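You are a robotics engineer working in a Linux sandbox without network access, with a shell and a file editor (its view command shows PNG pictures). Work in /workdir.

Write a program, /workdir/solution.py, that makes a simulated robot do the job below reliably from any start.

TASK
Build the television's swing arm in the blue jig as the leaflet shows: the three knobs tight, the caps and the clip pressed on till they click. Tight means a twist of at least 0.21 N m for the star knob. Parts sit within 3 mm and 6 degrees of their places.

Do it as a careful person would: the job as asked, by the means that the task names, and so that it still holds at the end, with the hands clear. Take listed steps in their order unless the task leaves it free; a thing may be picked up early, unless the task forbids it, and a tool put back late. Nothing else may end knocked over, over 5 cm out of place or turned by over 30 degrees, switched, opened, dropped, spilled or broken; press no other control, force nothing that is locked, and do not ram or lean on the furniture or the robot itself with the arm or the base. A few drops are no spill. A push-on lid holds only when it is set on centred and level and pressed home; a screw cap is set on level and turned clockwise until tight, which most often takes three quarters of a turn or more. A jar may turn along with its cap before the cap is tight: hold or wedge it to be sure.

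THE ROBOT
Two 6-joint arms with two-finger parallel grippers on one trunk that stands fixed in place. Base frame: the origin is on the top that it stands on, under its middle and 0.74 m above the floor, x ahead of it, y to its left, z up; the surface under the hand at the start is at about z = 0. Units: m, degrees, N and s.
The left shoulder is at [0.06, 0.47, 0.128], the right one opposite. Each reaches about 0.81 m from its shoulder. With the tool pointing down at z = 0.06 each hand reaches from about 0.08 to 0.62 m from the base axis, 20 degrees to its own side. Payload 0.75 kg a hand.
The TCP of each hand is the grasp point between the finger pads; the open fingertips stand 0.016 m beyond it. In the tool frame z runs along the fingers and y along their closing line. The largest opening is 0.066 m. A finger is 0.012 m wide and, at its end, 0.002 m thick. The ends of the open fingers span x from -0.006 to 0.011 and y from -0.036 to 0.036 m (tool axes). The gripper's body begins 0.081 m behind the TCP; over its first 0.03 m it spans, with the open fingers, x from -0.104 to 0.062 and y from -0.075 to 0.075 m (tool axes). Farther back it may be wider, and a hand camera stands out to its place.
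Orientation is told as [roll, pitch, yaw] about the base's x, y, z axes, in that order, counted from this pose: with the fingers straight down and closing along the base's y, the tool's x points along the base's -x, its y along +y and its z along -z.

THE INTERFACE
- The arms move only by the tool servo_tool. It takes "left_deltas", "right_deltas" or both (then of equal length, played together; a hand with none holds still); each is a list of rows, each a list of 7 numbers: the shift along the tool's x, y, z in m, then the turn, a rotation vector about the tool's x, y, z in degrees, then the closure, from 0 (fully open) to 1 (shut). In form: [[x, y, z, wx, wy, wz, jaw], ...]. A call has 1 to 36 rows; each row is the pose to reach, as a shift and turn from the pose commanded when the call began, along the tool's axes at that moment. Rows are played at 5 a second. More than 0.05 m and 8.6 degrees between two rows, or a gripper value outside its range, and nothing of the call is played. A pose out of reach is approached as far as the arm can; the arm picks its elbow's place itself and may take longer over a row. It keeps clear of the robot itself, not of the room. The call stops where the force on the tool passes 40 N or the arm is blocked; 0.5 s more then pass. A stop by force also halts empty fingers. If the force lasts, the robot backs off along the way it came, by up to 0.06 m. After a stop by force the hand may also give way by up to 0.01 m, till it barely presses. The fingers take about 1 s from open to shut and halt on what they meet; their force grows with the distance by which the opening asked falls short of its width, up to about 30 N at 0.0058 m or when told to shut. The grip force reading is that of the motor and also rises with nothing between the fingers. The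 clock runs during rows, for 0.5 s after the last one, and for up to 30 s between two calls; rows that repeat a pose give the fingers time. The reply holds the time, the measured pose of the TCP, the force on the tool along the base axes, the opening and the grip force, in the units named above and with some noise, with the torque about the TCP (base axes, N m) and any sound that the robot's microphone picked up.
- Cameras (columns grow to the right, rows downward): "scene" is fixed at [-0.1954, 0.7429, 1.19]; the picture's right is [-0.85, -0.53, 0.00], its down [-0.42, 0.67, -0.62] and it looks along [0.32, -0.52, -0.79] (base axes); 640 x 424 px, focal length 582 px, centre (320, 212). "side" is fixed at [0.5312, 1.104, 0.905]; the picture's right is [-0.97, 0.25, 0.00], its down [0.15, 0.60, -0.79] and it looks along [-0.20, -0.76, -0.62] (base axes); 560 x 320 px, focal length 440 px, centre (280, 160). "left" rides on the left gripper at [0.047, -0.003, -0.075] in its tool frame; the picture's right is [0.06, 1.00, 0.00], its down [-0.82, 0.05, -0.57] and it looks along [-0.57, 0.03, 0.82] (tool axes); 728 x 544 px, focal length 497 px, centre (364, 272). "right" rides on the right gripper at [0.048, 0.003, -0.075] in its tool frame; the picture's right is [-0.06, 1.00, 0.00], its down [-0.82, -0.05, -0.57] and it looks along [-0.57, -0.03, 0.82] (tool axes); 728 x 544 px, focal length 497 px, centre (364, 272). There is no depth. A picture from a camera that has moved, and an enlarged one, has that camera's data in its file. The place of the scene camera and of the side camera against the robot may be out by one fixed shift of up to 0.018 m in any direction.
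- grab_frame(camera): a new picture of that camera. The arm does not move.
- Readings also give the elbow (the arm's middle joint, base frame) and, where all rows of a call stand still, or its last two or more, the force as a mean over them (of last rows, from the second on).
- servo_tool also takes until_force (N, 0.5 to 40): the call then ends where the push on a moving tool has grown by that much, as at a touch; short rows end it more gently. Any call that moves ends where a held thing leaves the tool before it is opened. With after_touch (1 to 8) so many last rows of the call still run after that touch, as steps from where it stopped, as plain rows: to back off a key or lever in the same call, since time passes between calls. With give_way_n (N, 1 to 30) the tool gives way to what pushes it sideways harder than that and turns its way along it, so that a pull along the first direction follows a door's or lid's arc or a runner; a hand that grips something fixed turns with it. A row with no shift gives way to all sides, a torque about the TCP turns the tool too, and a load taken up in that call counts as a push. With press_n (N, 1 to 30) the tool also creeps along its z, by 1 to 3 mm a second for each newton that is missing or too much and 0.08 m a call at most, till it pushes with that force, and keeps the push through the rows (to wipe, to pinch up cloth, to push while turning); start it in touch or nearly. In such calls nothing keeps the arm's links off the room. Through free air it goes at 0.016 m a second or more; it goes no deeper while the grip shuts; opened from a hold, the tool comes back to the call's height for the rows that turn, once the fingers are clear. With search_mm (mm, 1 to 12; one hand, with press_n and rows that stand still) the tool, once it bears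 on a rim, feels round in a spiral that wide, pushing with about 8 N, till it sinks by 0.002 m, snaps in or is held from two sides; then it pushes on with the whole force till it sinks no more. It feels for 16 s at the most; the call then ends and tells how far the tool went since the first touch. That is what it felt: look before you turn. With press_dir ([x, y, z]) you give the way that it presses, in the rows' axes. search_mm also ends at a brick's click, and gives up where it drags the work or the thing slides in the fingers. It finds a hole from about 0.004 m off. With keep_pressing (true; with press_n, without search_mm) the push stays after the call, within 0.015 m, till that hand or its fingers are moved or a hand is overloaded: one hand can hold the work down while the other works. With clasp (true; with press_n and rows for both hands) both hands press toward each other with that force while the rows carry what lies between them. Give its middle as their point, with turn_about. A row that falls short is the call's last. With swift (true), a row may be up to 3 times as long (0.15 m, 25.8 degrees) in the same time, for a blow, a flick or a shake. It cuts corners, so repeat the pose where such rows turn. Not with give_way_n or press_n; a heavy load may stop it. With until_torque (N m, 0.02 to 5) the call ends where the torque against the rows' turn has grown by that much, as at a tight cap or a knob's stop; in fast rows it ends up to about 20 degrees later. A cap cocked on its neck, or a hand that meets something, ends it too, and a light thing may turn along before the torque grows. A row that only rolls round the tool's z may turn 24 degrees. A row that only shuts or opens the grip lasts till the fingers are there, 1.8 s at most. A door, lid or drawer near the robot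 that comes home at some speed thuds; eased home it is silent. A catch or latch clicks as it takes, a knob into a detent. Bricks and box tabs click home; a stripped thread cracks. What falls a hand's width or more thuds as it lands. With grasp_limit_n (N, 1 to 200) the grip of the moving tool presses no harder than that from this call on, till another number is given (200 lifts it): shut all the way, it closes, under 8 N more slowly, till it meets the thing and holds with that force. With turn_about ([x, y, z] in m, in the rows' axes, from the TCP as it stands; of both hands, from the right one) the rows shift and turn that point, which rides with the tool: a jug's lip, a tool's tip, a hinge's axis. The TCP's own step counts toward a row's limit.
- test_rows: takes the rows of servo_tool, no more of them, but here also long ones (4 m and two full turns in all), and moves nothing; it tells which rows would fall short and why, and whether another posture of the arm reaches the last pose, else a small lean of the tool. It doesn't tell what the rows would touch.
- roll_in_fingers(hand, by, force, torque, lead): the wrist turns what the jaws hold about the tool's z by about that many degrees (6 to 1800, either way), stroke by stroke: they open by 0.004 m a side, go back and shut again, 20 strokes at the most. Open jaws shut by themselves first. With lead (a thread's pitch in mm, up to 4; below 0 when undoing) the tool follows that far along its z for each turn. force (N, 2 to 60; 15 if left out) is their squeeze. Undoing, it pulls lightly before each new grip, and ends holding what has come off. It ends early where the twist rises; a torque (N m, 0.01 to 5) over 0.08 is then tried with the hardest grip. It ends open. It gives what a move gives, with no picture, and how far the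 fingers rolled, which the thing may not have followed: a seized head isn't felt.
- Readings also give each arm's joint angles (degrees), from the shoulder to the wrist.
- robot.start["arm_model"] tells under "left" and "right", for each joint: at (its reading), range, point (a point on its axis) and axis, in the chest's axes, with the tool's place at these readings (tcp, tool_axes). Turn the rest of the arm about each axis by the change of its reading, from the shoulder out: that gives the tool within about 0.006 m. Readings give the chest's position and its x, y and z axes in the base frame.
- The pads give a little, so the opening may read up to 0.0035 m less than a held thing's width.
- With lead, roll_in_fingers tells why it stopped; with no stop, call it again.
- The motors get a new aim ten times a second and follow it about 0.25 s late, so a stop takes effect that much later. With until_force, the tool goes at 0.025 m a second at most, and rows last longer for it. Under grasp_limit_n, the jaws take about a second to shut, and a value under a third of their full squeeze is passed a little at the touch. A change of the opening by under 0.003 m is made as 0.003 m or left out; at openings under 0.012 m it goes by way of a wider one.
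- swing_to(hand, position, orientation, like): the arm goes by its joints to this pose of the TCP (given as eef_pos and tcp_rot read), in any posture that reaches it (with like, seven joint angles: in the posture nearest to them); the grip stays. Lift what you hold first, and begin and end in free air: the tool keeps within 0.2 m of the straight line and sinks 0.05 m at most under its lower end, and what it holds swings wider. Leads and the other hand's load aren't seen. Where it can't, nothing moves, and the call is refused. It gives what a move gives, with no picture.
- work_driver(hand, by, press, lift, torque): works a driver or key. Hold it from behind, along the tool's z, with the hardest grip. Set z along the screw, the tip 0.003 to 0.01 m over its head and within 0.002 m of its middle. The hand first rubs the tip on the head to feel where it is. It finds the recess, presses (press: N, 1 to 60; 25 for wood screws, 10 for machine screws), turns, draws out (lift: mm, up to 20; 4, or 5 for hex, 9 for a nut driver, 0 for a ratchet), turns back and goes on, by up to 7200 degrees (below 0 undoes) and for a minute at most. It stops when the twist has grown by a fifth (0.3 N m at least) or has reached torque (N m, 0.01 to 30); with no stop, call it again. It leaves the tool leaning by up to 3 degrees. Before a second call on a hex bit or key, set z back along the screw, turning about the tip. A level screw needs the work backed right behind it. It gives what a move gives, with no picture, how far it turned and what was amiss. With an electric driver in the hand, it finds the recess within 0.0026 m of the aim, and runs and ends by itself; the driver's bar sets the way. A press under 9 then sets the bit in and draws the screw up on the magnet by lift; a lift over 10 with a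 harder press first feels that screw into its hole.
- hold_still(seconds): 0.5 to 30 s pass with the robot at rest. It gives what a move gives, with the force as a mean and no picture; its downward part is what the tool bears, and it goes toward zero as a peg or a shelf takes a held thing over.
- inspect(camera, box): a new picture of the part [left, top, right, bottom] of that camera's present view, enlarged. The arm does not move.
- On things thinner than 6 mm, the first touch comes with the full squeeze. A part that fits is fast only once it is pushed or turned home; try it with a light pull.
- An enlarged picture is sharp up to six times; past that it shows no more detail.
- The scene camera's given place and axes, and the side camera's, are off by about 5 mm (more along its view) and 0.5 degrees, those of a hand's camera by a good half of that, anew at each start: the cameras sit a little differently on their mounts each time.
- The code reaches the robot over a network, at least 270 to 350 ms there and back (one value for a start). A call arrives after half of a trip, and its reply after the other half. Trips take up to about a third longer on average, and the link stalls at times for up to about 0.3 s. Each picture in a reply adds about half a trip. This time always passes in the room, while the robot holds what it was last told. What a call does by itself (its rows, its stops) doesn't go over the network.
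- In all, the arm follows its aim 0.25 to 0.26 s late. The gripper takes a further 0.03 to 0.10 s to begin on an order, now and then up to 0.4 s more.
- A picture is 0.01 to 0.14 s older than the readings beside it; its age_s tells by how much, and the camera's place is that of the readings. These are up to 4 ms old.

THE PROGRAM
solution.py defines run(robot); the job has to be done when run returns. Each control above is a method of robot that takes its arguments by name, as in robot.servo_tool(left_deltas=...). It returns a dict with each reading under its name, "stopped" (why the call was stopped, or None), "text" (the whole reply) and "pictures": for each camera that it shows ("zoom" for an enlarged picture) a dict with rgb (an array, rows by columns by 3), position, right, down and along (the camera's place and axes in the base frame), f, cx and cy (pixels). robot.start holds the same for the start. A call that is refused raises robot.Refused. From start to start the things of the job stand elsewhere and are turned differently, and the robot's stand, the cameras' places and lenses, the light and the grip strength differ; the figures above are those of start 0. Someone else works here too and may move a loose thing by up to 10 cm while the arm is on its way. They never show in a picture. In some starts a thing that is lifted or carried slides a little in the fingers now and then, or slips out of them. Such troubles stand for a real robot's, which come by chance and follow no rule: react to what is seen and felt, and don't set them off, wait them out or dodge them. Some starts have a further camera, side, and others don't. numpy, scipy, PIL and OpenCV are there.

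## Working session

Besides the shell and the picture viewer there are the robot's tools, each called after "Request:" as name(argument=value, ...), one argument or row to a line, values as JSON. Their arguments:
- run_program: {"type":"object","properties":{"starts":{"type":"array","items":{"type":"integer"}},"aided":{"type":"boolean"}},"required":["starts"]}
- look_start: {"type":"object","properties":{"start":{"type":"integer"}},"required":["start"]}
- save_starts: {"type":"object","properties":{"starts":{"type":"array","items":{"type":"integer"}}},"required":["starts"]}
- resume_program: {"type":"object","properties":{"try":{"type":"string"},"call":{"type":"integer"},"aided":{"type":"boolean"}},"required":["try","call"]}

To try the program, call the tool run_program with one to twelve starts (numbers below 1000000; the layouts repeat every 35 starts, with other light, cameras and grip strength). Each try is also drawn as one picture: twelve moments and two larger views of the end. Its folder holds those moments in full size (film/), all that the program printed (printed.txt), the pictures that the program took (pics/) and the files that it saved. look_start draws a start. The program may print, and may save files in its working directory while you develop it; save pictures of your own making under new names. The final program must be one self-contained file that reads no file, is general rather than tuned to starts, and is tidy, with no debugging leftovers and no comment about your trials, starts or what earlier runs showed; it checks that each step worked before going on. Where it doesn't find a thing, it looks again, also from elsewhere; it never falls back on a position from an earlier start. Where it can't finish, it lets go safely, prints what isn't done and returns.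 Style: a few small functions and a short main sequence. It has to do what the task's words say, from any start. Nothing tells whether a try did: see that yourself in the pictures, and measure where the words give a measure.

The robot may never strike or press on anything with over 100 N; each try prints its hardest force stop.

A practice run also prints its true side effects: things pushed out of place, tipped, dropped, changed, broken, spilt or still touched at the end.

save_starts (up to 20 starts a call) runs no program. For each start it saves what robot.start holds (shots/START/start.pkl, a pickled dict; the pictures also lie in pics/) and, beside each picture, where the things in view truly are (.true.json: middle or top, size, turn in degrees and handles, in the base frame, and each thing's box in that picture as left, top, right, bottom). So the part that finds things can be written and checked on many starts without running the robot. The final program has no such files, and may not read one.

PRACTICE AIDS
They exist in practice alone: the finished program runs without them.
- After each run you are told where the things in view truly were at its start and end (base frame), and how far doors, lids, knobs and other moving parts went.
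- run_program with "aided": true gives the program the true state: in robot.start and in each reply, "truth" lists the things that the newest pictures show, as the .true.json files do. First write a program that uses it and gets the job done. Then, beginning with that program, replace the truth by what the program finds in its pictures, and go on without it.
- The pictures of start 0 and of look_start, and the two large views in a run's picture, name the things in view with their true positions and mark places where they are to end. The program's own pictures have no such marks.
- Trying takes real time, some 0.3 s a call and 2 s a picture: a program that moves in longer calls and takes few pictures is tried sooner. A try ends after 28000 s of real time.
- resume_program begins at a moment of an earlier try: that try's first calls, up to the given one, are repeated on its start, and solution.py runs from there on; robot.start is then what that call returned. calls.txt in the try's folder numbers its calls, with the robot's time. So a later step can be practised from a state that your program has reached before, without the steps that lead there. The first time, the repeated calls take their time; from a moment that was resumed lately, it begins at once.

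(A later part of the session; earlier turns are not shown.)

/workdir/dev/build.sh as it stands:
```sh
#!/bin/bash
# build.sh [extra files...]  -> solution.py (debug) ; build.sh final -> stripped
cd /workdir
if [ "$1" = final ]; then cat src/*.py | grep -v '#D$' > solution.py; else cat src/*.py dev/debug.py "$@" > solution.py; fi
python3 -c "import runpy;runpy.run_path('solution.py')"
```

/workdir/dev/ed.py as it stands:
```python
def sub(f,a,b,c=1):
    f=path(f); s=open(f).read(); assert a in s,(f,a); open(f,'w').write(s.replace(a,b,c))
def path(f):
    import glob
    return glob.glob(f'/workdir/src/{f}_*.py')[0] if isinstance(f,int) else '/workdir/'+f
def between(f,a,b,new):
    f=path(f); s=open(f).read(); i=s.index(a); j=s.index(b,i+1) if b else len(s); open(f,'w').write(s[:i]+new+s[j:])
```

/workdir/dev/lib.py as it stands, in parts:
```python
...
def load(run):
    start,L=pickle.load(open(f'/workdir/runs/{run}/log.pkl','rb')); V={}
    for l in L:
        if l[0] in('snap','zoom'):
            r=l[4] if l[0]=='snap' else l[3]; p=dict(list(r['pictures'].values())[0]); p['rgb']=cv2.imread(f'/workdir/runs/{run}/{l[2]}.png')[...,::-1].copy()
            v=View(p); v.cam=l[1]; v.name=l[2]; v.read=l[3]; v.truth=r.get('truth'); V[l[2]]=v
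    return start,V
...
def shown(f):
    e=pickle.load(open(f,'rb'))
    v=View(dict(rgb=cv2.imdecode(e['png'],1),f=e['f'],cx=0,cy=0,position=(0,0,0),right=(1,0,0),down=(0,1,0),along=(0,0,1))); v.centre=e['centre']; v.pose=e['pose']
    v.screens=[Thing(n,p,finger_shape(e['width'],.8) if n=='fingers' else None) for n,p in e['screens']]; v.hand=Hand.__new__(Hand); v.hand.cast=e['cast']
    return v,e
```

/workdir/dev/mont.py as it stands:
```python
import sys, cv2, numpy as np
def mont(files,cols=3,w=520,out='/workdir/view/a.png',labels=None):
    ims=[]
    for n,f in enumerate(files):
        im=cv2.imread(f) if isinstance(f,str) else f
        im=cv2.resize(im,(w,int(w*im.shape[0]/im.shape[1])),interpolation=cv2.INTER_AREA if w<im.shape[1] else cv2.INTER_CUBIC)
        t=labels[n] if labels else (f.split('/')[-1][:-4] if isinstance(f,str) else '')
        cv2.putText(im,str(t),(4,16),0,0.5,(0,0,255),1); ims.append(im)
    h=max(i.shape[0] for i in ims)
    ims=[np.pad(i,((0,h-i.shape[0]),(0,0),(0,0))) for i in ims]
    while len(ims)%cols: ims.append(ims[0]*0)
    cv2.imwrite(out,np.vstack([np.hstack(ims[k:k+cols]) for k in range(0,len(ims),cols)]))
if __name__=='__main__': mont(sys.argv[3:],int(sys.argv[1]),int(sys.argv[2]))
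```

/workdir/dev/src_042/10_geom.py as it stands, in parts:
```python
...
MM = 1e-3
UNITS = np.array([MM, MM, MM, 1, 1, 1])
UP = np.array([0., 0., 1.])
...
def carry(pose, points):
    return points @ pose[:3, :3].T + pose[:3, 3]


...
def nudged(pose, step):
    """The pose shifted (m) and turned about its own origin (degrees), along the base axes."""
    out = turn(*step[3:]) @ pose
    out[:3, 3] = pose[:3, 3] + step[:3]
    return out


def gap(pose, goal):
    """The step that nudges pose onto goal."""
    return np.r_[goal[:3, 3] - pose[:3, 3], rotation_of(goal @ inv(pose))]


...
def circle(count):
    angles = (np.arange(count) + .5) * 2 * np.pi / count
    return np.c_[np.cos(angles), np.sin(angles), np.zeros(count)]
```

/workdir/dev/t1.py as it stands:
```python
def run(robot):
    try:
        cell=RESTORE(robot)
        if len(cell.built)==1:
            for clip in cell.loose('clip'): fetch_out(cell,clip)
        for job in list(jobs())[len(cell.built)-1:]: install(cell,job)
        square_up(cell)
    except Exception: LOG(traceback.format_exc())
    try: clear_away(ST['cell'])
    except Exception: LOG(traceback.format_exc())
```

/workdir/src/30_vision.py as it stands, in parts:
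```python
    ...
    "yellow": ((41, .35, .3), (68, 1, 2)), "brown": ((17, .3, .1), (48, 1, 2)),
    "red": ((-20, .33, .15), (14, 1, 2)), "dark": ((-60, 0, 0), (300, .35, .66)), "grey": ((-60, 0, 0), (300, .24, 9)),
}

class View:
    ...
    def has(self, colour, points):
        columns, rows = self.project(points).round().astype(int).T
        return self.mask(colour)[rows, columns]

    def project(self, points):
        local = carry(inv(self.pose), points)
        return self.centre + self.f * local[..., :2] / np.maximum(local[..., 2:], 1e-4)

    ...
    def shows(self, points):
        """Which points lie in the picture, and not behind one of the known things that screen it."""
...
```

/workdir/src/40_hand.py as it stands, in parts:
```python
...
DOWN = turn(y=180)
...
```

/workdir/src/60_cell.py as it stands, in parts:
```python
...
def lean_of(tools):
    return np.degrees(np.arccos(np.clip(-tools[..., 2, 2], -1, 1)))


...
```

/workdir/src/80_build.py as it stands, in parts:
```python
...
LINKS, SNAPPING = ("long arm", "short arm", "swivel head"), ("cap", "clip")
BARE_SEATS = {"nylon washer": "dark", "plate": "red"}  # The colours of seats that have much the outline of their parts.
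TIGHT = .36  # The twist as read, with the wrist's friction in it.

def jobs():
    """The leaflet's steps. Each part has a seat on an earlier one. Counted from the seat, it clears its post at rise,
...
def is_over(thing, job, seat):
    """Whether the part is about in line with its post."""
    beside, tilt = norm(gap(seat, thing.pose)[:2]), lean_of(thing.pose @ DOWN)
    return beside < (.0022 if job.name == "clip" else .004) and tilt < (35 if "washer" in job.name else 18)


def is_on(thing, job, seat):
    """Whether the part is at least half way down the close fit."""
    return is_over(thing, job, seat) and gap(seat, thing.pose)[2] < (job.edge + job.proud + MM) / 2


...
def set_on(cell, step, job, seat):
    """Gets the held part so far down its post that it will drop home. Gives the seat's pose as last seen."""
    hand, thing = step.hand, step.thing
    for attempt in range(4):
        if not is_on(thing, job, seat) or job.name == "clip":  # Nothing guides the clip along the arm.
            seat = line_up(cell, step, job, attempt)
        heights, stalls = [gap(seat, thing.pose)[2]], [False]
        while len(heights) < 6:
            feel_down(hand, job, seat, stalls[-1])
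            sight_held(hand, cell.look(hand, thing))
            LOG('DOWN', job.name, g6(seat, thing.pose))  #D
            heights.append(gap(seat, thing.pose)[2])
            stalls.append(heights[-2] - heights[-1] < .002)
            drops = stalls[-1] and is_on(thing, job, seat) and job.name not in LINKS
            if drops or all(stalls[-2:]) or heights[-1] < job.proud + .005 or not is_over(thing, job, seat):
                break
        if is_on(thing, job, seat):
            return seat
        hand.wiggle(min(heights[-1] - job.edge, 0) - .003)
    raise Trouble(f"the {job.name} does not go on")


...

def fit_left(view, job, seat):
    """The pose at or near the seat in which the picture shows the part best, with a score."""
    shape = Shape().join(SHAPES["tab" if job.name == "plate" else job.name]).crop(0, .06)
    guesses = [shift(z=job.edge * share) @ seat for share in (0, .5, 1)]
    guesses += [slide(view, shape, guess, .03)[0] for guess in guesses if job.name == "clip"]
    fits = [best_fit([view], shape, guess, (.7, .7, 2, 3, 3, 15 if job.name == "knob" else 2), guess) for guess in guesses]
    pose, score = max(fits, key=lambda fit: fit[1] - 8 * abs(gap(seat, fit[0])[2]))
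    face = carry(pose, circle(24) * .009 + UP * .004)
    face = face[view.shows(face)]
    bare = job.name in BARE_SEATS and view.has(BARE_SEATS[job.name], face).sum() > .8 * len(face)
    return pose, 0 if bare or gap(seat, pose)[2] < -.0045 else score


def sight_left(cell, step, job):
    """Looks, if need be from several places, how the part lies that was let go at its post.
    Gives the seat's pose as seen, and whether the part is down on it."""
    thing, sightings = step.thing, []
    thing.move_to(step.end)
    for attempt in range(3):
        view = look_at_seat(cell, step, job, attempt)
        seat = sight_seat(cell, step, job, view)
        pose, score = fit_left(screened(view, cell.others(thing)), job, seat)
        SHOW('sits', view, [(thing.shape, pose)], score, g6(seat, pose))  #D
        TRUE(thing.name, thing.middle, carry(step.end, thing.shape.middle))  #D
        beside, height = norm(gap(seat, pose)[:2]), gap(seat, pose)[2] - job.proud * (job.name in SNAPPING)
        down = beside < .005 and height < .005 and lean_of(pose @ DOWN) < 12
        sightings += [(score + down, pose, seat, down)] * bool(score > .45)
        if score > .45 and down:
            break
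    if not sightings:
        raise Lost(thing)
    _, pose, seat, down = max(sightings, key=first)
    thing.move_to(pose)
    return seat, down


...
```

```bash
cd /workdir && cat > /tmp/x8.py <<'E'
import re,glob
import numpy as np
for name in ('steel washer','nylon washer','cap'):
  print(name); n=0
  for f in sorted(glob.glob('/workdir/runs/04[123]*/log.txt')+glob.glob('/workdir/runs/03[13]*/log.txt')):
    seq=[]; s=''
    for l in open(f):
        if ' down search' in l: s='S'
        if 'wiggled' in l: s='W'
        m=re.search(r'DOWN (.*) \[(.*)\]',l)
        if m and m[1]==name:
            d=np.array(m[2].split(),float); seq.append(f"{s}{d[2]:.0f}/{np.hypot(*d[3:5]):.0f}"); s=''
        if 'SAVED' in l:
            n+=bool(seq)
            if len(seq)>1: print(' ',f[23:26],*seq,end=';')
            seq=[]
  print('\n',n)
E
dev/py /tmp/x8.py
```

```text
steel washer
  0/l W19/10 W8/3 8/3 S8/2;  11/ W20/0 S4/1;  14/ W20/2 S7/11 7/11 S7/9;  14/ W8/0 4/0;  16/ W6/1 6/1 S6/0;  21/ W20/1 S5/2 5/2 S5/0;  21/ W21/1 S3/3;  24/ W14/13 10/13 12/13 S9/12 9/11;  25/ W21/1 S6/6 11/7 S6/0 6/0;  28/ W10/1 7/0 4/0;  30/ W19/22 S14/21 14/21 S14/21 W8/0 8/0 S7/1;  32/ W9/1 8/1 S7/2;  33/ W6/1 6/1 S6/1;  33/ W18/1 S16/8 W18/4 S13/9 W2/1;  38/ W20/0 S2/2;  39/ W5/9 2/7;  40/ W19/0 S3/4;  42/ W22/1 S-15/17 W20/1 S0/3;  45/ W20/1 S1/4;  45/ W21/0 S-0/1;  45/ W6/1 6/1;  50/ W21/1 S20/6 W21/0 S2/0;  52/ W20/15 S19/17 W4/2;  52/ W7/2 W23/1 S1/3;  69/ W6/1 2/1;  71/ W6/1 2/1;  75/ W19/1 S1/2;  78/ W7/1 5/1 3/1;  83/ W9/1 W12/1 S9/1 9/1;  90/ W6/1 6/1;  92/ W19/2 S3/6;  97/ W5/0 4/0;  99/ W8/1 1/1;  107 W6/0 6/0;  112 W23/2 S24/5 W-0/0;  119 W6/1 6/1;  119 W5/2 -0/1;  120 W21/0 S3/3;  121 W13/2 10/1 10/1;  121 W21/1 S10/15 4/15;  125 W6/2 4/2;  133 W9/6 2/5;  137 W20/6 S2/5;  140 W7/2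 0/2;  140 W8/2 4/2;  141 W6/0 2/0;  142 W8/3 3/3;  143 W7/1 2/1;  154 W7/1 7/1;  160 W22/2 S3/2;  165 W19/15 S-5/12 W5/4 W0/1;  168 W20/1 S1/1;  168 W22/1 S4/2;  168 W5/1 5/2;
 175
nylon washer
  0/l W18/12 14/12 11/13 12/13 S4/11;  0/l W7/12 0/10;  11/ W29/3 S5/3;  14/ W12/1 3/1;  14/ W10/1 4/1;  16/ W26/3 19/2 16/4 16/5 S3/7;  21/ W14/1 9/2 4/2;  24/ W24/0 22/0 S7/1 7/1 S7/1;  24/ W9/1 W9/3 9/2 S9/3;  25/ W10/1 5/0;  25/ W6/0 6/1 S5/1;  28/ W6/1 7/1 S5/4;  30/ W5/1 3/1;  32/ W9/1 9/1 S9/3;  32/ W7/1 8/1 S3/3;  33/ W30/1 S8/5 8/5 S8/5;  33/ W6/9 0/1;  39/ W7/2 7/2;  39/ W14/7 6/7 1/2;  42/ W11/0 5/0 1/0;  42/ W7/2 5/2 3/2;  45/ W7/0 1/0;  47/ W15/1 11/1 6/1 1/8;  50/ W29/1 S2/6;  52/ W16/2 7/2 1/1;  52/ W7/1 8/1;  66/ W24/1 S10/2 8/2 6/2 3/2;  69/ W27/6 S1/4;  71/ W20/1 10/1 7/1 5/1;  78/ W16/1 11/1 8/1 4/1;  79/ W14/1 6/1 1/1;  79/ W8/1 4/1;  83/ W6/1 6/1;  89/ W6/1 2/1;  89/ W6/0 4/0;  90/ W12/0 6/0 1/0;  93/ W7/0 3/1;  93/ W7/1 -0/1;  97/ W15/2 9/2 4/2;  99/ W8/1 1/0;  105 W29/4 S25/21 25/20 S25/18 W4/1;  107 W6/1 6/1;  116 W33/5 S5/2 6/2;  119 W15/1 8/1 2/1;  121 W20/1 19/1 S1/3;  121 W9/2 6/2 2/2;  125 W6/1 6/1;  129 W18/1 14/1 8/1 3/1;  129 W5/1 0/6;  140 W7/5 4/2;  143 W19/5 16/5 12/5 7/5 4/5;  146 W25/19 S1/2;  147 W12/1 12/1;  154 W10/1 6/0 6/0;  160 W19/2 12/3 4/3;  165 W6/0 1/0;  168 W20/1 19/1 S1/1;  168 W5/2 6/2;  168 W17/1 12/1 7/2 5/2;  173 W19/2 16/1 12/1 8/1 5/1;  173 W7/1 1/1;
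 177
cap
  30/ W7/1 W3/1;  6/l W16/1 S2/1;  39/ W17/1 S4/2;  39/ W19/1 S2/1;  42/ W12/2 S3/2;  45/ W17/5 S4/12;  52/ W14/10 S6/12;  61/ W12/1 S10/1 W12/1 W10/9 W12/7 S6/8;  79/ W12/4 S4/3;  89/ W12/1 S2/1;  111 W14/1 S13/2 W3/2;  111 W16/4 S1/2 W2/1;  116 W18/2 S12/1 W12/2 S16/12 W3/1;  120 W13/1 S1/2;  140 W13/2 S2/1;
 108
```

```bash
cd /workdir && cat > /tmp/e4.py <<'E'
from ed import *
sub(80,'''            drops = stalls[-1] and is_on(thing, job, seat) and job.name not in LINKS
            if drops or all(stalls[-2:]) or heights[-1] < job.proud + .005 or not is_over(thing, job, seat):
''','''            drops = is_on(thing, job, seat) and job.name not in LINKS
            tips = "washer" in job.name and lean_of(thing.pose @ DOWN) > 10
            if stalls[-1] and (drops or tips or stalls[-2]) or heights[-1] < job.proud + .005 or not is_over(thing, job, seat):
''')
sub(80,'''    return is_over(thing, job, seat) and gap(seat, thing.pose)[2] < (job.edge + job.proud + MM) / 2
''','''    lowest = -.003 if "washer" in job.name else -np.inf
    return is_over(thing, job, seat) and lowest < gap(seat, thing.pose)[2] < (job.edge + job.proud + MM) / 2
''')
sub(80,'''BARE_SEATS = {"nylon washer": "dark", "plate": "red"}  # The colours of seats that have much the outline of their parts.
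''','''BARE_SEATS = {  # These seats have much the outline of their parts. Bare, they show a colour at this radius and height.
    "nylon washer": ("dark", 9, 4), "steel washer": ("brown", 7.5, -1), "plate": ("red", 9, 4)}
''')
between(80,'''    face = carry(pose, circle(24)''','''def sight_left''','''    return pose, 0 if gap(seat, pose)[2] < -.0045 or job.name in BARE_SEATS and is_bare(view, job, seat) else score


''')
sub(80,'''def fit_left(''','''def is_bare(view, job, seat):
    colour, radius, height = BARE_SEATS[job.name]
    face = carry(seat, (circle(24) * radius + UP * height) * MM)
    face = face[view.shows(face)]
    return view.has(colour, face).sum() > .6 * len(face)


def fit_left(''')
E
dev/py /tmp/e4.py; cat > /tmp/x9.py <<'E'
import lib,re,collections
from lib import *
R=collections.defaultdict(list)
for f in sorted(glob.glob('/workdir/runs/04[123]*/dbg/*b_sits.pkl')):
    v,e=shown(f); n,T=e['items'][0]
    if n in BARE_SEATS:
        call=int(os.path.basename(f)[:-10]); l=next(l for l in open(f[:f.index('dbg')]+'log.txt') if l.startswith(f'[{call} ') and 'b_sits' in l)
        d=np.array(l[l.rindex('[')+1:l.rindex(']')].split(),float); seat=nudged(T,-d*UNITS)
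        c,r,h=BARE_SEATS[n]; o=[]
        for P in (seat,T):
            face=carry(P,(circle(24)*r+UP*h)*MM); face=face[v.shows(face)]; o.append(round(float(v.has(c,face).sum()/max(len(face),1)),2))
        R[n].append((*o,len(face),f[14:26],call))
for n in R: print(n,sorted(R[n])[::-1][:7])
E
dev/py /tmp/x9.py
```

```text
Traceback (most recent call last):
  File "/tmp/x9.py", line 8, in <module>
    d=np.array(l[l.rindex('[')+1:l.rindex(']')].split(),float); seat=nudged(T,-d*UNITS)
ValueError: could not convert string to float: '0.89,'
```

```bash
cd /workdir && sed -i "s/l\[l.rindex('\[')+1:l.rindex('\]')\]/re.findall(r'\\\\[([^]]*)\\\\]',l)[1]/" /tmp/x9.py && dev/py /tmp/x9.py
```

```text
nylon washer [(1.0, 1.0, 18, '042_start112', 387), (0.78, 0.78, 18, '043_start160', 96), (0.78, 0.78, 18, '042_start112', 581), (0.72, 0.72, 18, '043_start168', 102), (0.72, 0.72, 18, '041_start97/', 96), (0.72, 0.72, 18, '041_start71/', 105), (0.67, 0.68, 19, '041_start75/', 78)]
steel washer [(0.0, 0.05, 20, '041_start83/', 663), (0.0, 0.0, 24, '041_start79/', 404), (0.0, 0.0, 23, '041_start79/', 402), (0.0, 0.0, 22, '041_start83/', 424), (0.0, 0.0, 20, '043_start173', 220), (0.0, 0.0, 20, '043_start168', 661), (0.0, 0.0, 20, '043_start168', 253)]
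plate [(1.0, 0.0, 0, '042_start133', 758), (0.08, 0.17, 24, '041_start88/', 808), (0.08, 0.08, 24, '043_start165', 855), (0.08, 0.08, 24, '042_start116', 774), (0.08, 0.08, 24, '042_start107', 723), (0.08, 0.08, 24, '041_start78/', 767), (0.04, 0.08, 24, '042_start129', 782)]
```

```bash
cd /workdir && cat > /tmp/x10.py <<'E'
import lib,re,collections
from lib import *
J=list(jobs()); R=collections.defaultdict(list)
def rel(v,seat):
    sh=cv2.cvtColor(cv2.blur(v.rgb,(3,3))/v.hand.cast.astype(np.float32),cv2.COLOR_RGB2HSV); b=sh[...,2]/(ndimage.grey_closing(sh[...,2],201)+1)
    face=carry(seat,(circle(24)*10+UP*2)*MM); face=face[v.shows(face)]
    if len(face)<4: return None
    c,r=v.project(face).round().astype(int).T; return np.median(b[r,c]),np.percentile(b[r,c],80),np.median(sh[r,c,2])
for f in sorted(glob.glob('/workdir/runs/04[123]*/dbg/*b_work.pkl')+glob.glob('/workdir/runs/04[123]*/dbg/*a_stack.pkl')):
    e=pickle.load(open(f,'rb')); k=len(e['built'])-1
    if k in(0,5,10):
        v,e=shown(f); seat=e['items'][0][1]@dict(e['built'])[J[k].base]@J[k].seat; x=rel(v,seat)
        if x: R[k,f[-9:-4]].append(x)
for k in sorted(R):
    X=np.array(R[k]); print(k,len(X),*[np.percentile(X[:,i],[0,5,50,95,100]).round(2) for i in range(3)])
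E
dev/py /tmp/x10.py
```

```text
(0, '_work') 37 [0.15 0.21 0.3  0.42 0.55] [0.23 0.33 0.64 0.89 0.94] [20.96 28.73 51.5  75.15 77.03]
(0, 'stack') 36 [0.53 0.62 0.77 0.88 0.91] [0.72 0.74 0.87 0.95 0.97] [ 86.32 111.31 141.11 166.45 188.99]
(5, '_work') 36 [0.14 0.25 0.37 0.46 0.52] [0.38 0.4  0.51 0.82 0.89] [ 20.9   33.27  53.59  85.95 120.63]
(5, 'stack') 36 [0.33 0.65 0.81 0.92 0.94] [0.47 0.74 0.91 0.97 0.98] [ 47.57 102.21 138.79 187.32 214.81]
(10, '_work') 35 [0.45 0.57 0.72 0.99 0.99] [0.63 0.7  0.92 1.   1.  ] [ 76.99  81.79 127.22 247.78 252.01]
(10, 'stack') 35 [0.57 0.6  0.71 0.83 0.94] [0.71 0.72 0.83 0.91 0.99] [ 85.87 105.89 128.49 172.26 188.99]
```

```bash
cd /workdir && cat > /tmp/e5.py <<'E'
from ed import *
sub(80,'"nylon washer": ("dark", 9, 4)','"nylon washer": ("black", 10, 2)')
sub(80,'.sum() > .6 * len(face)','.sum() > .5 * len(face) + 1')
sub(30,'''    "red": ((-20, .33, .15), (14, 1, 2)), "dark": ((-60, 0, 0), (300, .35, .66)), "grey": ((-60, 0, 0), (300, .24, 9)),
''','''    "red": ((-20, .33, .15), (14, 1, 2)), "grey": ((-60, 0, 0), (300, .24, 9)),
    "dark": ((-60, 0, 0), (300, .35, .66)), "black": ((-60, 0, 0), (300, 1, .48)),
''')
E
dev/py /tmp/e5.py; dev/py /tmp/x9.py; cat >> /tmp/x10.py <<'E'
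E
cat > /tmp/x11.py <<'E'
import lib,re,collections
from lib import *
J=list(jobs()); R=collections.defaultdict(list)
for f in sorted(glob.glob('/workdir/runs/04[123]*/dbg/*b_work.pkl')):
    e=pickle.load(open(f,'rb')); k=len(e['built'])-1
    if J[k].name in BARE_SEATS:
        v,e=shown(f); seat=e['items'][0][1]@dict(e['built'])[J[k].base]@J[k].seat; R[k].append(is_bare(v,J[k],seat))
print({k:(int(sum(R[k])),len(R[k])) for k in sorted(R)})
E
dev/py /tmp/x11.py; dev/build.sh dev/t1.py; rm -rf dev/src_045; cp -r src dev/src_045; df -h /workdir | tail -1
```

```text
nylon washer [(0.94, 1.0, 15, '042_start112', 387), (0.25, 0.2, 20, '043_start165', 612), (0.22, 0.22, 18, '041_start97/', 313), (0.21, 0.21, 19, '041_start89/', 507), (0.21, 0.16, 19, '042_start107', 508), (0.17, 0.17, 18, '043_start168', 102), (0.17, 0.17, 18, '042_start111', 276)]
steel washer [(0.0, 0.05, 20, '041_start83/', 663), (0.0, 0.0, 24, '041_start79/', 404), (0.0, 0.0, 23, '041_start79/', 402), (0.0, 0.0, 22, '041_start83/', 424), (0.0, 0.0, 20, '043_start173', 220), (0.0, 0.0, 20, '043_start168', 661), (0.0, 0.0, 20, '043_start168', 253)]
plate [(1.0, 0.0, 0, '042_start133', 758), (0.08, 0.17, 24, '041_start88/', 808), (0.08, 0.08, 24, '043_start165', 855), (0.08, 0.08, 24, '042_start116', 774), (0.08, 0.08, 24, '042_start107', 723), (0.08, 0.08, 24, '041_start78/', 767), (0.04, 0.08, 24, '042_start129', 782)]
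{0: (34, 37), 3: (37, 38), 5: (31, 36), 8: (34, 37), 10: (0, 35), 13: (29, 32), 15: (28, 38)}
/dev/vda        252G   11G   71G  14% /
```

Request:
run_program(
  starts=[175,176,177,178,179,180,181,182,183,184,185,186],
  aided=false,
)

```text
start 175: the program ran to its end; ended at 2044 s after 852 calls; force stops 0; side effects: none; picture: runs/045_start175/film.png
truly, at the start (base frame, m): nylon washer middle [0.251, -0.27, 0.02], turned 62.0 degrees; flanged bush middle [0.343, -0.49, 0.012], turned 7.0 degrees; long arm middle [0.586, 0.289, 0.035], turned 99.0 degrees; steel washer middle [0.307, -0.3, 0.02], turned 62.0 degrees; nylon washer middle [0.22, -0.326, 0.02], turned 62.0 degrees; flanged bush middle [0.458, -0.178, 0.012], turned 41.0 degrees; short arm middle [0.215, 0.296, 0.035], turned 178.0 degrees; steel washer middle [0.277, -0.357, 0.02], turned 62.0 degrees; nylon washer middle [0.19, -0.383, 0.02], turned 62.0 degrees; flanged bush middle [0.438, -0.411, 0.012], turned -56.0 degrees; swivel head middle [0.202, 0.452, 0.02], turned 8.0 degrees; steel washer middle [0.246, -0.413, 0.02], turned 62.0 degrees; television plate middle [0.348, 0.418, 0.013], turned -131.0 degrees; star knob middle [0.645, -0.355, 0.009], turned 171.0 degrees; star knob middle [0.459, -0.239, 0.009], turned -14.0 degrees; star knob middle [0.425, -0.493, 0.009], turned -52.0 degrees
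truly, at the end (base frame, m): nylon washer middle [0.338, 0.105, 0.036], turned 84.0 degrees; flanged bush middle [0.354, -0.129, 0.108], turned 60.0 degrees; long arm middle [0.321, 0.037, 0.076], turned -104.0 degrees; steel washer middle [0.304, -0.031, 0.094], turned 118.0 degrees; nylon washer middle [0.305, -0.031, 0.065], turned 84.0 degrees; flanged bush middle [0.338, 0.105, 0.05], turned 85.0 degrees; short arm middle [0.329, -0.08, 0.106], turned -63.0 degrees; steel washer middle [0.354, -0.129, 0.124], turned 109.0 degrees; nylon washer middle [0.354, -0.129, 0.095], turned 77.0 degrees; flanged bush middle [0.304, -0.032, 0.079], turned 22.0 degrees; swivel head middle [0.338, -0.142, 0.119], turned -141.0 degrees; steel washer middle [0.337, 0.105, 0.065], turned 140.0 degrees; television plate middle [0.316, -0.159, 0.13], turned -141.0 degrees; star knob middle [0.354, -0.129, 0.134], turned 159.0 degrees; star knob middle [0.338, 0.105, 0.075], turned 49.0 degrees; star knob middle [0.304, -0.031, 0.105], turned -65.0 degrees

start 176: the program ran to its end; ended at 2182 s after 893 calls; force stops 1, the hardest at 40 N; side effects: none; picture: runs/045_start176/film.png
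truly, at the start (base frame, m): nylon washer middle [0.18, -0.244, 0.02], turned 115.0 degrees; flanged bush middle [0.499, -0.111, 0.012], turned 97.0 degrees; long arm middle [0.37, 0.351, 0.035], turned -116.0 degrees; steel washer middle [0.238, -0.217, 0.02], turned 115.0 degrees; nylon washer middle [0.207, -0.302, 0.02], turned 115.0 degrees; flanged bush middle [0.592, -0.275, 0.012], turned -159.0 degrees; short arm middle [0.341, 0.544, 0.035], turned 0.0 degrees; steel washer middle [0.265, -0.275, 0.02], turned 115.0 degrees; nylon washer middle [0.234, -0.36, 0.02], turned 115.0 degrees; flanged bush middle [0.413, -0.254, 0.012], turned 30.0 degrees; swivel head middle [0.061, 0.32, 0.02], turned -83.0 degrees; steel washer middle [0.292, -0.334, 0.02], turned 115.0 degrees; television plate middle [0.599, 0.355, 0.013], turned -103.0 degrees; star knob middle [0.441, 0.013, 0.009], turned 144.0 degrees; star knob middle [0.411, -0.158, 0.009], turned -22.0 degrees; star knob middle [0.455, -0.417, 0.009], turned 84.0 degrees
truly, at the end (base frame, m): nylon washer middle [0.304, 0.019, 0.065], turned 44.0 degrees; flanged bush middle [0.353, -0.079, 0.108], turned 94.0 degrees; long arm middle [0.321, 0.086, 0.076], turned -105.0 degrees; steel washer middle [0.354, -0.08, 0.124], turned 61.0 degrees; nylon washer middle [0.353, -0.079, 0.095], turned 32.0 degrees; flanged bush middle [0.304, 0.018, 0.079], turned -104.0 degrees; short arm middle [0.329, -0.03, 0.106], turned -64.0 degrees; steel washer middle [0.303, 0.018, 0.094], turned 162.0 degrees; nylon washer middle [0.338, 0.155, 0.036], turned -159.0 degrees; flanged bush middle [0.338, 0.155, 0.05], turned 119.0 degrees; swivel head middle [0.338, -0.092, 0.119], turned -141.0 degrees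; steel washer middle [0.338, 0.155, 0.065], turned 163.0 degrees; television plate middle [0.316, -0.111, 0.13], turned -141.0 degrees; star knob middle [0.353, -0.079, 0.134], turned -6.0 degrees; star knob middle [0.303, 0.019, 0.105], turned 2.0 degrees; star knob middle [0.338, 0.155, 0.075], turned 104.0 degrees

start 177: the program ran to its end; ended at 2266 s after 950 calls; force stops 0; side effects: none; picture: runs/045_start177/film.png
truly, at the start (base frame, m): nylon washer middle [0.275, -0.193, 0.02], turned 92.0 degrees; flanged bush middle [0.422, -0.327, 0.012], turned -75.0 degrees; long arm middle [0.447, 0.353, 0.035], turned 1.0 degrees; steel washer middle [0.339, -0.191, 0.02], turned 92.0 degrees; nylon washer middle [0.277, -0.257, 0.02], turned 92.0 degrees; flanged bush middle [0.489, -0.125, 0.012], turned -5.0 degrees; short arm middle [0.136, 0.136, 0.035], turned -114.0 degrees; steel washer middle [0.341, -0.255, 0.02], turned 92.0 degrees; nylon washer middle [0.28, -0.321, 0.02], turned 92.0 degrees; flanged bush middle [0.6, -0.259, 0.012], turned 118.0 degrees; swivel head middle [0.349, 0.426, 0.02], turned 5.0 degrees; steel washer middle [0.344, -0.319, 0.02], turned 92.0 degrees; television plate middle [0.239, 0.391, 0.013], turned -6.0 degrees; star knob middle [0.435, 0.191, 0.009], turned -111.0 degrees; star knob middle [0.125, -0.308, 0.009], turned -164.0 degrees; star knob middle [0.51, -0.38, 0.009], turned -161.0 degrees
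truly, at the end (base frame, m): nylon washer middle [0.338, 0.206, 0.036], turned 72.0 degrees; flanged bush middle [0.338, 0.205, 0.05], turned 1.0 degrees; long arm middle [0.322, 0.138, 0.077], turned -104.0 degrees; steel washer middle [0.351, -0.029, 0.124], turned 94.0 degrees; nylon washer middle [0.351, -0.029, 0.095], turned 67.0 degrees; flanged bush middle [0.305, 0.07, 0.079], turned 12.0 degrees; short arm middle [0.328, 0.02, 0.106], turned -65.0 degrees; steel washer middle [0.305, 0.07, 0.094], turned -31.0 degrees; nylon washer middle [0.305, 0.071, 0.065], turned 141.0 degrees; flanged bush middle [0.351, -0.029, 0.109], turned 168.0 degrees; swivel head middle [0.336, -0.042, 0.119], turned -138.0 degrees; steel washer middle [0.378, 0.166, 0.014], turned -113.0 degrees; television plate middle [0.314, -0.061, 0.13], turned -139.0 degrees; star knob middle [0.338, 0.205, 0.075], turned -87.0 degrees; star knob middle [0.351, -0.03, 0.134], turned 95.0 degrees; star knob middle [0.305, 0.07, 0.105], turned -112.0 degrees

start 178: the program ran to its end; ended at 1768 s after 752 calls; force stops 0; side effects: none; picture: runs/045_start178/film.png
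truly, at the start (base frame, m): nylon washer middle [0.255, -0.441, 0.02], turned 74.0 degrees; flanged bush middle [0.427, -0.522, 0.012], turned 40.0 degrees; long arm middle [0.144, 0.049, 0.035], turned -144.0 degrees; steel washer middle [0.317, -0.458, 0.02], turned 74.0 degrees; nylon washer middle [0.238, -0.502, 0.02], turned 74.0 degrees; flanged bush middle [0.465, -0.45, 0.012], turned 78.0 degrees; short arm middle [0.106, 0.242, 0.035], turned 77.0 degrees; steel washer middle [0.299, -0.52, 0.02], turned 74.0 degrees; nylon washer middle [0.22, -0.564, 0.02], turned 74.0 degrees; flanged bush middle [0.535, -0.541, 0.012], turned -115.0 degrees; swivel head middle [0.255, 0.27, 0.02], turned 75.0 degrees; steel washer middle [0.282, -0.581, 0.02], turned 74.0 degrees; television plate middle [0.553, 0.167, 0.017], turned 105.0 degrees; star knob middle [0.215, -0.243, 0.009], turned 88.0 degrees; star knob middle [0.436, -0.207, 0.009], turned 148.0 degrees; star knob middle [0.478, -0.374, 0.009], turned 167.0 degrees
truly, at the end (base frame, m): nylon washer middle [0.338, 0.005, 0.036], turned 161.0 degrees; flanged bush middle [0.338, 0.006, 0.05], turned 121.0 degrees; long arm middle [0.322, -0.063, 0.076], turned -104.0 degrees; steel washer middle [0.353, -0.229, 0.124], turned 106.0 degrees; nylon washer middle [0.305, -0.131, 0.065], turned 145.0 degrees; flanged bush middle [0.352, -0.23, 0.108], turned 106.0 degrees; short arm middle [0.329, -0.18, 0.106], turned -65.0 degrees; steel washer middle [0.338, 0.004, 0.065], turned 161.0 degrees; nylon washer middle [0.353, -0.23, 0.095], turned 141.0 degrees; flanged bush middle [0.305, -0.131, 0.079], turned -48.0 degrees; swivel head middle [0.337, -0.242, 0.119], turned -139.0 degrees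; steel washer middle [0.305, -0.13, 0.094], turned -167.0 degrees; television plate middle [0.316, -0.26, 0.13], turned -139.0 degrees; star knob middle [0.305, -0.131, 0.105], turned 6.0 degrees; star knob middle [0.338, 0.005, 0.075], turned 141.0 degrees; star knob middle [0.353, -0.23, 0.134], turned 101.0 degrees

start 179: the program ran to its end; ended at 2238 s after 950 calls; force stops 1, the hardest at 40 N; side effects: none; picture: runs/045_start179/film.png
truly, at the start (base frame, m): nylon washer middle [0.133, -0.214, 0.02], turned 98.0 degrees; flanged bush middle [0.513, 0.084, 0.012], turned -22.0 degrees; long arm middle [0.265, 0.513, 0.035], turned 125.0 degrees; steel washer middle [0.196, -0.205, 0.02], turned 98.0 degrees; nylon washer middle [0.141, -0.277, 0.02], turned 98.0 degrees; flanged bush middle [0.346, -0.318, 0.012], turned -39.0 degrees; short arm middle [0.184, 0.271, 0.035], turned -75.0 degrees; steel washer middle [0.205, -0.268, 0.02], turned 98.0 degrees; nylon washer middle [0.15, -0.34, 0.02], turned 98.0 degrees; flanged bush middle [0.494, -0.183, 0.012], turned -109.0 degrees; swivel head middle [0.403, 0.331, 0.02], turned -67.0 degrees; steel washer middle [0.213, -0.332, 0.02], turned 98.0 degrees; television plate middle [0.586, 0.342, 0.013], turned -95.0 degrees; star knob middle [0.227, 0.089, 0.009], turned 13.0 degrees; star knob middle [0.346, -0.464, 0.009], turned 157.0 degrees; star knob middle [0.465, -0.263, 0.009], turned -120.0 degrees
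truly, at the end (base frame, m): nylon washer middle [0.337, 0.205, 0.036], turned 52.0 degrees; flanged bush middle [0.338, 0.205, 0.05], turned -3.0 degrees; long arm middle [0.322, 0.137, 0.076], turned -104.0 degrees; steel washer middle [0.337, 0.205, 0.065], turned 72.0 degrees; nylon washer middle [0.304, 0.068, 0.065], turned -40.0 degrees; flanged bush middle [0.305, 0.069, 0.079], turned -18.0 degrees; short arm middle [0.33, 0.019, 0.106], turned -64.0 degrees; steel washer middle [0.305, 0.069, 0.094], turned -81.0 degrees; nylon washer middle [0.353, -0.031, 0.095], turned 127.0 degrees; flanged bush middle [0.353, -0.03, 0.108], turned -91.0 degrees; swivel head middle [0.337, -0.043, 0.119], turned -140.0 degrees; steel washer middle [0.353, -0.031, 0.124], turned 44.0 degrees; television plate middle [0.315, -0.062, 0.13], turned -139.0 degrees; star knob middle [0.338, 0.205, 0.075], turned 114.0 degrees; star knob middle [0.305, 0.069, 0.105], turned -114.0 degrees; star knob middle [0.354, -0.031, 0.134], turned -176.0 degrees

start 180: the program ran to its end; ended at 2032 s after 843 calls; force stops 0; side effects: none; picture: runs/045_start180/film.png
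truly, at the start (base frame, m): nylon washer middle [0.26, -0.385, 0.02], turned 83.0 degrees; flanged bush middle [0.075, -0.333, 0.012], turned 27.0 degrees; long arm middle [0.365, 0.189, 0.035], turned -2.0 degrees; steel washer middle [0.324, -0.394, 0.02], turned 83.0 degrees; nylon washer middle [0.252, -0.449, 0.02], turned 83.0 degrees; flanged bush middle [0.178, -0.299, 0.012], turned 164.0 degrees; short arm middle [0.057, 0.26, 0.035], turned 70.0 degrees; steel washer middle [0.316, -0.457, 0.02], turned 83.0 degrees; nylon washer middle [0.244, -0.512, 0.02], turned 83.0 degrees; flanged bush middle [0.154, -0.111, 0.012], turned 174.0 degrees; swivel head middle [0.267, 0.294, 0.02], turned 140.0 degrees; steel washer middle [0.307, -0.521, 0.02], turned 83.0 degrees; television plate middle [0.25, 0.394, 0.011], turned -77.0 degrees; star knob middle [0.414, -0.205, 0.009], turned -149.0 degrees; star knob middle [0.406, -0.052, 0.009], turned 80.0 degrees; star knob middle [0.414, -0.412, 0.009], turned 165.0 degrees
truly, at the end (base frame, m): flanged bush middle [0.302, -0.179, 0.108], turned 33.0 degrees; long arm middle [0.272, -0.013, 0.076], turned -104.0 degrees; flanged bush middle [0.255, -0.08, 0.079], turned -146.0 degrees; short arm middle [0.279, -0.129, 0.106], turned -65.0 degrees; steel washer middle [0.303, -0.179, 0.124], turned 106.0 degrees; nylon washer middle [0.302, -0.18, 0.095], turned 110.0 degrees; flanged bush middle [0.288, 0.055, 0.05], turned 180.0 degrees; swivel head middle [0.287, -0.191, 0.119], turned -140.0 degrees; television plate middle [0.265, -0.21, 0.13], turned -140.0 degrees; star knob middle [0.302, -0.179, 0.134], turned -176.0 degrees; star knob middle [0.255, -0.08, 0.105], turned 16.0 degrees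; star knob middle [0.288, 0.055, 0.075], turned -136.0 degrees; lock cap middle [0.28, -0.222, 0.136], turned 105.0 degrees; lock cap middle [0.255, -0.193, 0.136], turned 16.0 degrees; cable clip middle [0.272, -0.013, 0.063], turned 76.0 degrees; peg board middle [0.276, -0.452, 0.012], turned -98.0 degrees

start 181: the program ran to its end; ended at 1917 s after 822 calls; force stops 1, the hardest at 40 N; side effects: none; picture: runs/045_start181/film.png
truly, at the start (base frame, m): nylon washer middle [0.275, -0.282, 0.02], turned 93.0 degrees; flanged bush middle [0.468, -0.304, 0.012], turned -90.0 degrees; long arm middle [0.111, 0.102, 0.035], turned -78.0 degrees; steel washer middle [0.339, -0.278, 0.02], turned 93.0 degrees; nylon washer middle [0.279, -0.346, 0.02], turned 93.0 degrees; flanged bush middle [0.482, 0.033, 0.012], turned -142.0 degrees; short arm middle [0.464, 0.237, 0.035], turned -38.0 degrees; steel washer middle [0.343, -0.342, 0.02], turned 93.0 degrees; nylon washer middle [0.282, -0.41, 0.02], turned 93.0 degrees; flanged bush middle [0.164, -0.217, 0.012], turned -125.0 degrees; swivel head middle [0.144, 0.335, 0.02], turned -38.0 degrees; steel washer middle [0.346, -0.406, 0.02], turned 93.0 degrees; television plate middle [0.302, 0.496, 0.013], turned 151.0 degrees; star knob middle [0.216, -0.062, 0.009], turned 60.0 degrees; star knob middle [0.172, -0.139, 0.009], turned -14.0 degrees; star knob middle [0.49, -0.13, 0.009], turned 74.0 degrees
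truly, at the end (base frame, m): nylon washer middle [0.338, 0.155, 0.036], turned 118.0 degrees; flanged bush middle [0.304, 0.018, 0.079], turned -63.0 degrees; long arm middle [0.321, 0.086, 0.076], turned -104.0 degrees; steel washer middle [0.338, 0.155, 0.065], turned 118.0 degrees; nylon washer middle [0.353, -0.08, 0.095], turned 129.0 degrees; short arm middle [0.328, -0.03, 0.106], turned -63.0 degrees; steel washer middle [0.304, 0.018, 0.094], turned -112.0 degrees; nylon washer middle [0.304, 0.018, 0.065], turned 144.0 degrees; flanged bush middle [0.353, -0.079, 0.108], turned 174.0 degrees; swivel head middle [0.338, -0.092, 0.119], turned -139.0 degrees; steel washer middle [0.354, -0.079, 0.124], turned 121.0 degrees; television plate middle [0.316, -0.109, 0.13], turned -139.0 degrees; star knob middle [0.338, 0.155, 0.075], turned 50.0 degrees; star knob middle [0.304, 0.018, 0.105], turned -107.0 degrees; star knob middle [0.353, -0.079, 0.134], turned 13.0 degrees; lock cap middle [0.331, -0.123, 0.136], turned -111.0 degrees

start 182: the program ran to its end; ended at 2143 s after 884 calls; force stops 1, the hardest at 40 N; side effects: none; picture: runs/045_start182/film.png
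truly, at the start (base frame, m): nylon washer middle [0.213, -0.214, 0.02], turned 97.0 degrees; flanged bush middle [0.483, -0.358, 0.012], turned -113.0 degrees; long arm middle [0.339, 0.34, 0.035], turned 6.0 degrees; steel washer middle [0.277, -0.207, 0.02], turned 97.0 degrees; nylon washer middle [0.221, -0.278, 0.02], turned 97.0 degrees; flanged bush middle [0.463, -0.04, 0.012], turned 67.0 degrees; short arm middle [0.109, 0.26, 0.035], turned -85.0 degrees; steel washer middle [0.285, -0.27, 0.02], turned 97.0 degrees; nylon washer middle [0.229, -0.342, 0.02], turned 97.0 degrees; flanged bush middle [0.425, -0.132, 0.012], turned -23.0 degrees; swivel head middle [0.535, 0.4, 0.02], turned -56.0 degrees; steel washer middle [0.292, -0.334, 0.02], turned 97.0 degrees; television plate middle [0.425, 0.207, 0.013], turned -94.0 degrees; star knob middle [0.39, -0.07, 0.009], turned 95.0 degrees; star knob middle [0.43, -0.201, 0.009], turned 65.0 degrees; star knob middle [0.096, -0.207, 0.009], turned 138.0 degrees
truly, at the end (base frame, m): nylon washer middle [0.288, 0.205, 0.036], turned 97.0 degrees; flanged bush middle [0.255, 0.07, 0.079], turned -54.0 degrees; long arm middle [0.272, 0.138, 0.076], turned -104.0 degrees; steel washer middle [0.301, -0.029, 0.124], turned 43.0 degrees; nylon washer middle [0.256, 0.07, 0.065], turned 53.0 degrees; flanged bush middle [0.288, 0.205, 0.05], turned 30.0 degrees; short arm middle [0.278, 0.02, 0.106], turned -66.0 degrees; steel washer middle [0.256, 0.069, 0.094], turned 161.0 degrees; nylon washer middle [0.301, -0.03, 0.095], turned 91.0 degrees; flanged bush middle [0.301, -0.03, 0.108], turned -37.0 degrees; swivel head middle [0.285, -0.044, 0.119], turned -137.0 degrees; steel washer middle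 [0.288, 0.205, 0.065], turned 138.0 degrees; television plate middle [0.264, -0.063, 0.13], turned -137.0 degrees; star knob middle [0.301, -0.03, 0.134], turned 121.0 degrees; star knob middle [0.255, 0.07, 0.105], turned 62.0 degrees; star knob middle [0.288, 0.205, 0.075], turned 166.0 degrees

start 183: the program ran to its end; ended at 2260 s after 955 calls; force stops 1, the hardest at 40 N; side effects: none; picture: runs/045_start183/film.png
truly, at the start (base frame, m): nylon washer middle [0.268, -0.211, 0.02], turned 95.0 degrees; flanged bush middle [0.092, -0.349, 0.012], turned -174.0 degrees; long arm middle [0.31, 0.459, 0.035], turned -178.0 degrees; steel washer middle [0.332, -0.205, 0.02], turned 95.0 degrees; nylon washer middle [0.274, -0.274, 0.02], turned 95.0 degrees; flanged bush middle [0.373, -0.429, 0.012], turned -110.0 degrees; short arm middle [0.199, 0.343, 0.035], turned -4.0 degrees; steel washer middle [0.338, -0.269, 0.02], turned 95.0 degrees; nylon washer middle [0.28, -0.338, 0.02], turned 95.0 degrees; flanged bush middle [0.442, -0.136, 0.012], turned 96.0 degrees; swivel head middle [0.334, 0.556, 0.02], turned 85.0 degrees; steel washer middle [0.344, -0.332, 0.02], turned 95.0 degrees; television plate middle [0.585, 0.481, 0.015], turned -178.0 degrees; star knob middle [0.642, -0.297, 0.009], turned 23.0 degrees; star knob middle [0.468, -0.224, 0.009], turned -116.0 degrees; star knob middle [0.514, -0.111, 0.009], turned 147.0 degrees
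truly, at the end (base frame, m): nylon washer middle [0.353, -0.03, 0.095], turned 83.0 degrees; long arm middle [0.322, 0.138, 0.076], turned -104.0 degrees; steel washer middle [0.305, 0.07, 0.094], turned -48.0 degrees; nylon washer middle [0.305, 0.07, 0.065], turned 101.0 degrees; flanged bush middle [0.305, 0.069, 0.079], turned -54.0 degrees; short arm middle [0.329, 0.02, 0.106], turned -64.0 degrees; steel washer middle [0.353, -0.029, 0.124], turned 107.0 degrees; nylon washer middle [0.337, 0.205, 0.036], turned 146.0 degrees; flanged bush middle [0.338, 0.206, 0.05], turned 164.0 degrees; swivel head middle [0.337, -0.043, 0.119], turned -138.0 degrees; steel washer middle [0.338, 0.205, 0.065], turned 140.0 degrees; television plate middle [0.315, -0.062, 0.13], turned -138.0 degrees; star knob middle [0.353, -0.03, 0.134], turned 3.0 degrees; star knob middle [0.338, 0.205, 0.075], turned -79.0 degrees; star knob middle [0.305, 0.07, 0.105], turned 64.0 degrees; lock cap middle [0.331, -0.074, 0.136], turned -113.0 degrees

start 184: the program ran to its end; ended at 2084 s after 875 calls; force stops 0; side effects: none; picture: runs/045_start184/film.png
truly, at the start (base frame, m): nylon washer middle [0.318, -0.244, 0.02], turned 87.0 degrees; flanged bush middle [0.487, 0.082, 0.012], turned 158.0 degrees; long arm middle [0.128, 0.06, 0.035], turned 85.0 degrees; steel washer middle [0.381, -0.248, 0.02], turned 87.0 degrees; nylon washer middle [0.314, -0.308, 0.02], turned 87.0 degrees; flanged bush middle [0.157, -0.093, 0.012], turned -55.0 degrees; short arm middle [0.294, 0.434, 0.035], turned -1.0 degrees; steel washer middle [0.378, -0.312, 0.02], turned 87.0 degrees; nylon washer middle [0.31, -0.372, 0.02], turned 87.0 degrees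; flanged bush middle [0.248, -0.392, 0.012], turned 32.0 degrees; swivel head middle [0.139, 0.29, 0.02], turned -87.0 degrees; steel washer middle [0.374, -0.375, 0.02], turned 87.0 degrees; television plate middle [0.523, 0.543, 0.011], turned 74.0 degrees; star knob middle [0.437, -0.006, 0.009], turned -104.0 degrees; star knob middle [0.623, -0.261, 0.009], turned -109.0 degrees; star knob middle [0.495, -0.138, 0.009], turned -59.0 degrees
truly, at the end (base frame, m): nylon washer middle [0.304, 0.07, 0.065], turned 118.0 degrees; flanged bush middle [0.304, 0.07, 0.079], turned 149.0 degrees; long arm middle [0.321, 0.138, 0.076], turned -104.0 degrees; steel washer middle [0.338, 0.206, 0.065], turned 149.0 degrees; nylon washer middle [0.352, -0.028, 0.095], turned 90.0 degrees; flanged bush middle [0.338, 0.205, 0.05], turned -36.0 degrees; short arm middle [0.328, 0.022, 0.106], turned -63.0 degrees; steel washer middle [0.304, 0.07, 0.094], turned -15.0 degrees; nylon washer middle [0.338, 0.205, 0.036], turned 152.0 degrees; flanged bush middle [0.353, -0.028, 0.108], turned 59.0 degrees; swivel head middle [0.337, -0.041, 0.119], turned -140.0 degrees; television plate middle [0.315, -0.06, 0.13], turned -140.0 degrees; star knob middle [0.353, -0.027, 0.134], turned 180.0 degrees; star knob middle [0.304, 0.07, 0.105], turned -41.0 degrees; star knob middle [0.338, 0.205, 0.075], turned 59.0 degrees; lock cap middle [0.305, -0.043, 0.136], turned 101.0 degrees

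start 185: the program ran to its end; ended at 2140 s after 905 calls; force stops 2, the hardest at 40 N; side effects: none; picture: runs/045_start185/film.png
truly, at the start (base frame, m): nylon washer middle [0.168, -0.218, 0.02], turned 104.0 degrees; flanged bush middle [0.481, -0.06, 0.012], turned 145.0 degrees; long arm middle [0.256, 0.345, 0.035], turned 163.0 degrees; steel washer middle [0.23, -0.202, 0.02], turned 104.0 degrees; nylon washer middle [0.184, -0.28, 0.02], turned 104.0 degrees; flanged bush middle [0.437, 0.103, 0.012], turned -153.0 degrees; short arm middle [0.208, 0.495, 0.035], turned 71.0 degrees; steel washer middle [0.246, -0.264, 0.02], turned 104.0 degrees; nylon washer middle [0.2, -0.342, 0.02], turned 104.0 degrees; flanged bush middle [0.334, -0.273, 0.012], turned 118.0 degrees; swivel head middle [0.378, 0.472, 0.02], turned -56.0 degrees; steel washer middle [0.262, -0.326, 0.02], turned 104.0 degrees; television plate middle [0.585, 0.365, 0.013], turned 139.0 degrees; star knob middle [0.334, -0.361, 0.009], turned -47.0 degrees; star knob middle [0.506, 0.064, 0.009], turned 124.0 degrees; star knob middle [0.503, -0.226, 0.009], turned 103.0 degrees
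truly, at the end (base frame, m): flanged bush middle [0.304, 0.069, 0.079], turned 161.0 degrees; long arm middle [0.321, 0.137, 0.076], turned -105.0 degrees; flanged bush middle [0.338, 0.205, 0.05], turned -152.0 degrees; short arm middle [0.329, 0.02, 0.106], turned -64.0 degrees; steel washer middle [0.304, 0.069, 0.094], turned -62.0 degrees; nylon washer middle [0.303, 0.07, 0.065], turned 15.0 degrees; swivel head middle [0.337, -0.043, 0.119], turned -140.0 degrees; television plate middle [0.315, -0.062, 0.13], turned -140.0 degrees; star knob middle [0.338, 0.205, 0.075], turned 44.0 degrees; star knob middle [0.353, -0.029, 0.134], turned -34.0 degrees; star knob middle [0.304, 0.07, 0.105], turned 12.0 degrees; lock cap middle [0.305, -0.044, 0.136], turned -90.0 degrees; lock cap middle [0.329, -0.074, 0.136], turned 132.0 degrees; cable clip middle [0.321, 0.137, 0.063], turned 75.0 degrees; plate stand middle [0.467, 0.455, 0.012], turned -90.0 degrees; peg board middle [0.206, -0.282, 0.012], turned -75.0 degrees

start 186: the program ran to its end; ended at 2394 s after 1002 calls; force stops 0; side effects: none; picture: runs/045_start186/film.png
truly, at the start (base frame, m): nylon washer middle [0.306, -0.252, 0.02], turned 105.0 degrees; flanged bush middle [0.439, -0.083, 0.012], turned 126.0 degrees; long arm middle [0.445, 0.289, 0.035], turned 94.0 degrees; steel washer middle [0.368, -0.236, 0.02], turned 105.0 degrees; nylon washer middle [0.322, -0.314, 0.02], turned 105.0 degrees; flanged bush middle [0.509, -0.292, 0.012], turned -121.0 degrees; short arm middle [0.132, 0.21, 0.035], turned -88.0 degrees; steel washer middle [0.384, -0.298, 0.02], turned 105.0 degrees; nylon washer middle [0.339, -0.376, 0.02], turned 105.0 degrees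; flanged bush middle [0.587, -0.361, 0.012], turned 139.0 degrees; swivel head middle [0.258, 0.401, 0.02], turned -178.0 degrees; steel washer middle [0.401, -0.359, 0.02], turned 105.0 degrees; television plate middle [0.284, 0.468, 0.013], turned 164.0 degrees; star knob middle [0.591, -0.137, 0.009], turned -173.0 degrees; star knob middle [0.517, -0.073, 0.009], turned 171.0 degrees; star knob middle [0.18, -0.307, 0.009], turned 107.0 degrees
truly, at the end (base frame, m): nylon washer middle [0.338, 0.206, 0.036], turned 125.0 degrees; flanged bush middle [0.338, 0.206, 0.049], turned -175.0 degrees; long arm middle [0.321, 0.138, 0.076], turned -104.0 degrees; steel washer middle [0.305, 0.07, 0.094], turned 160.0 degrees; nylon washer middle [0.351, -0.03, 0.095], turned 126.0 degrees; flanged bush middle [0.351, -0.029, 0.108], turned 150.0 degrees; short arm middle [0.328, 0.02, 0.106], turned -65.0 degrees; steel washer middle [0.338, 0.205, 0.065], turned 165.0 degrees; nylon washer middle [0.305, 0.07, 0.065], turned -36.0 degrees; flanged bush middle [0.305, 0.07, 0.079], turned -145.0 degrees; swivel head middle [0.337, -0.043, 0.119], turned -137.0 degrees; steel washer middle [0.351, -0.029, 0.124], turned 144.0 degrees; television plate middle [0.316, -0.062, 0.13], turned -138.0 degrees; star knob middle [0.351, -0.03, 0.134], turned 4.0 degrees; star knob middle [0.305, 0.07, 0.105], turned 132.0 degrees; star knob middle [0.338, 0.205, 0.075], turned 83.0 degrees
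```

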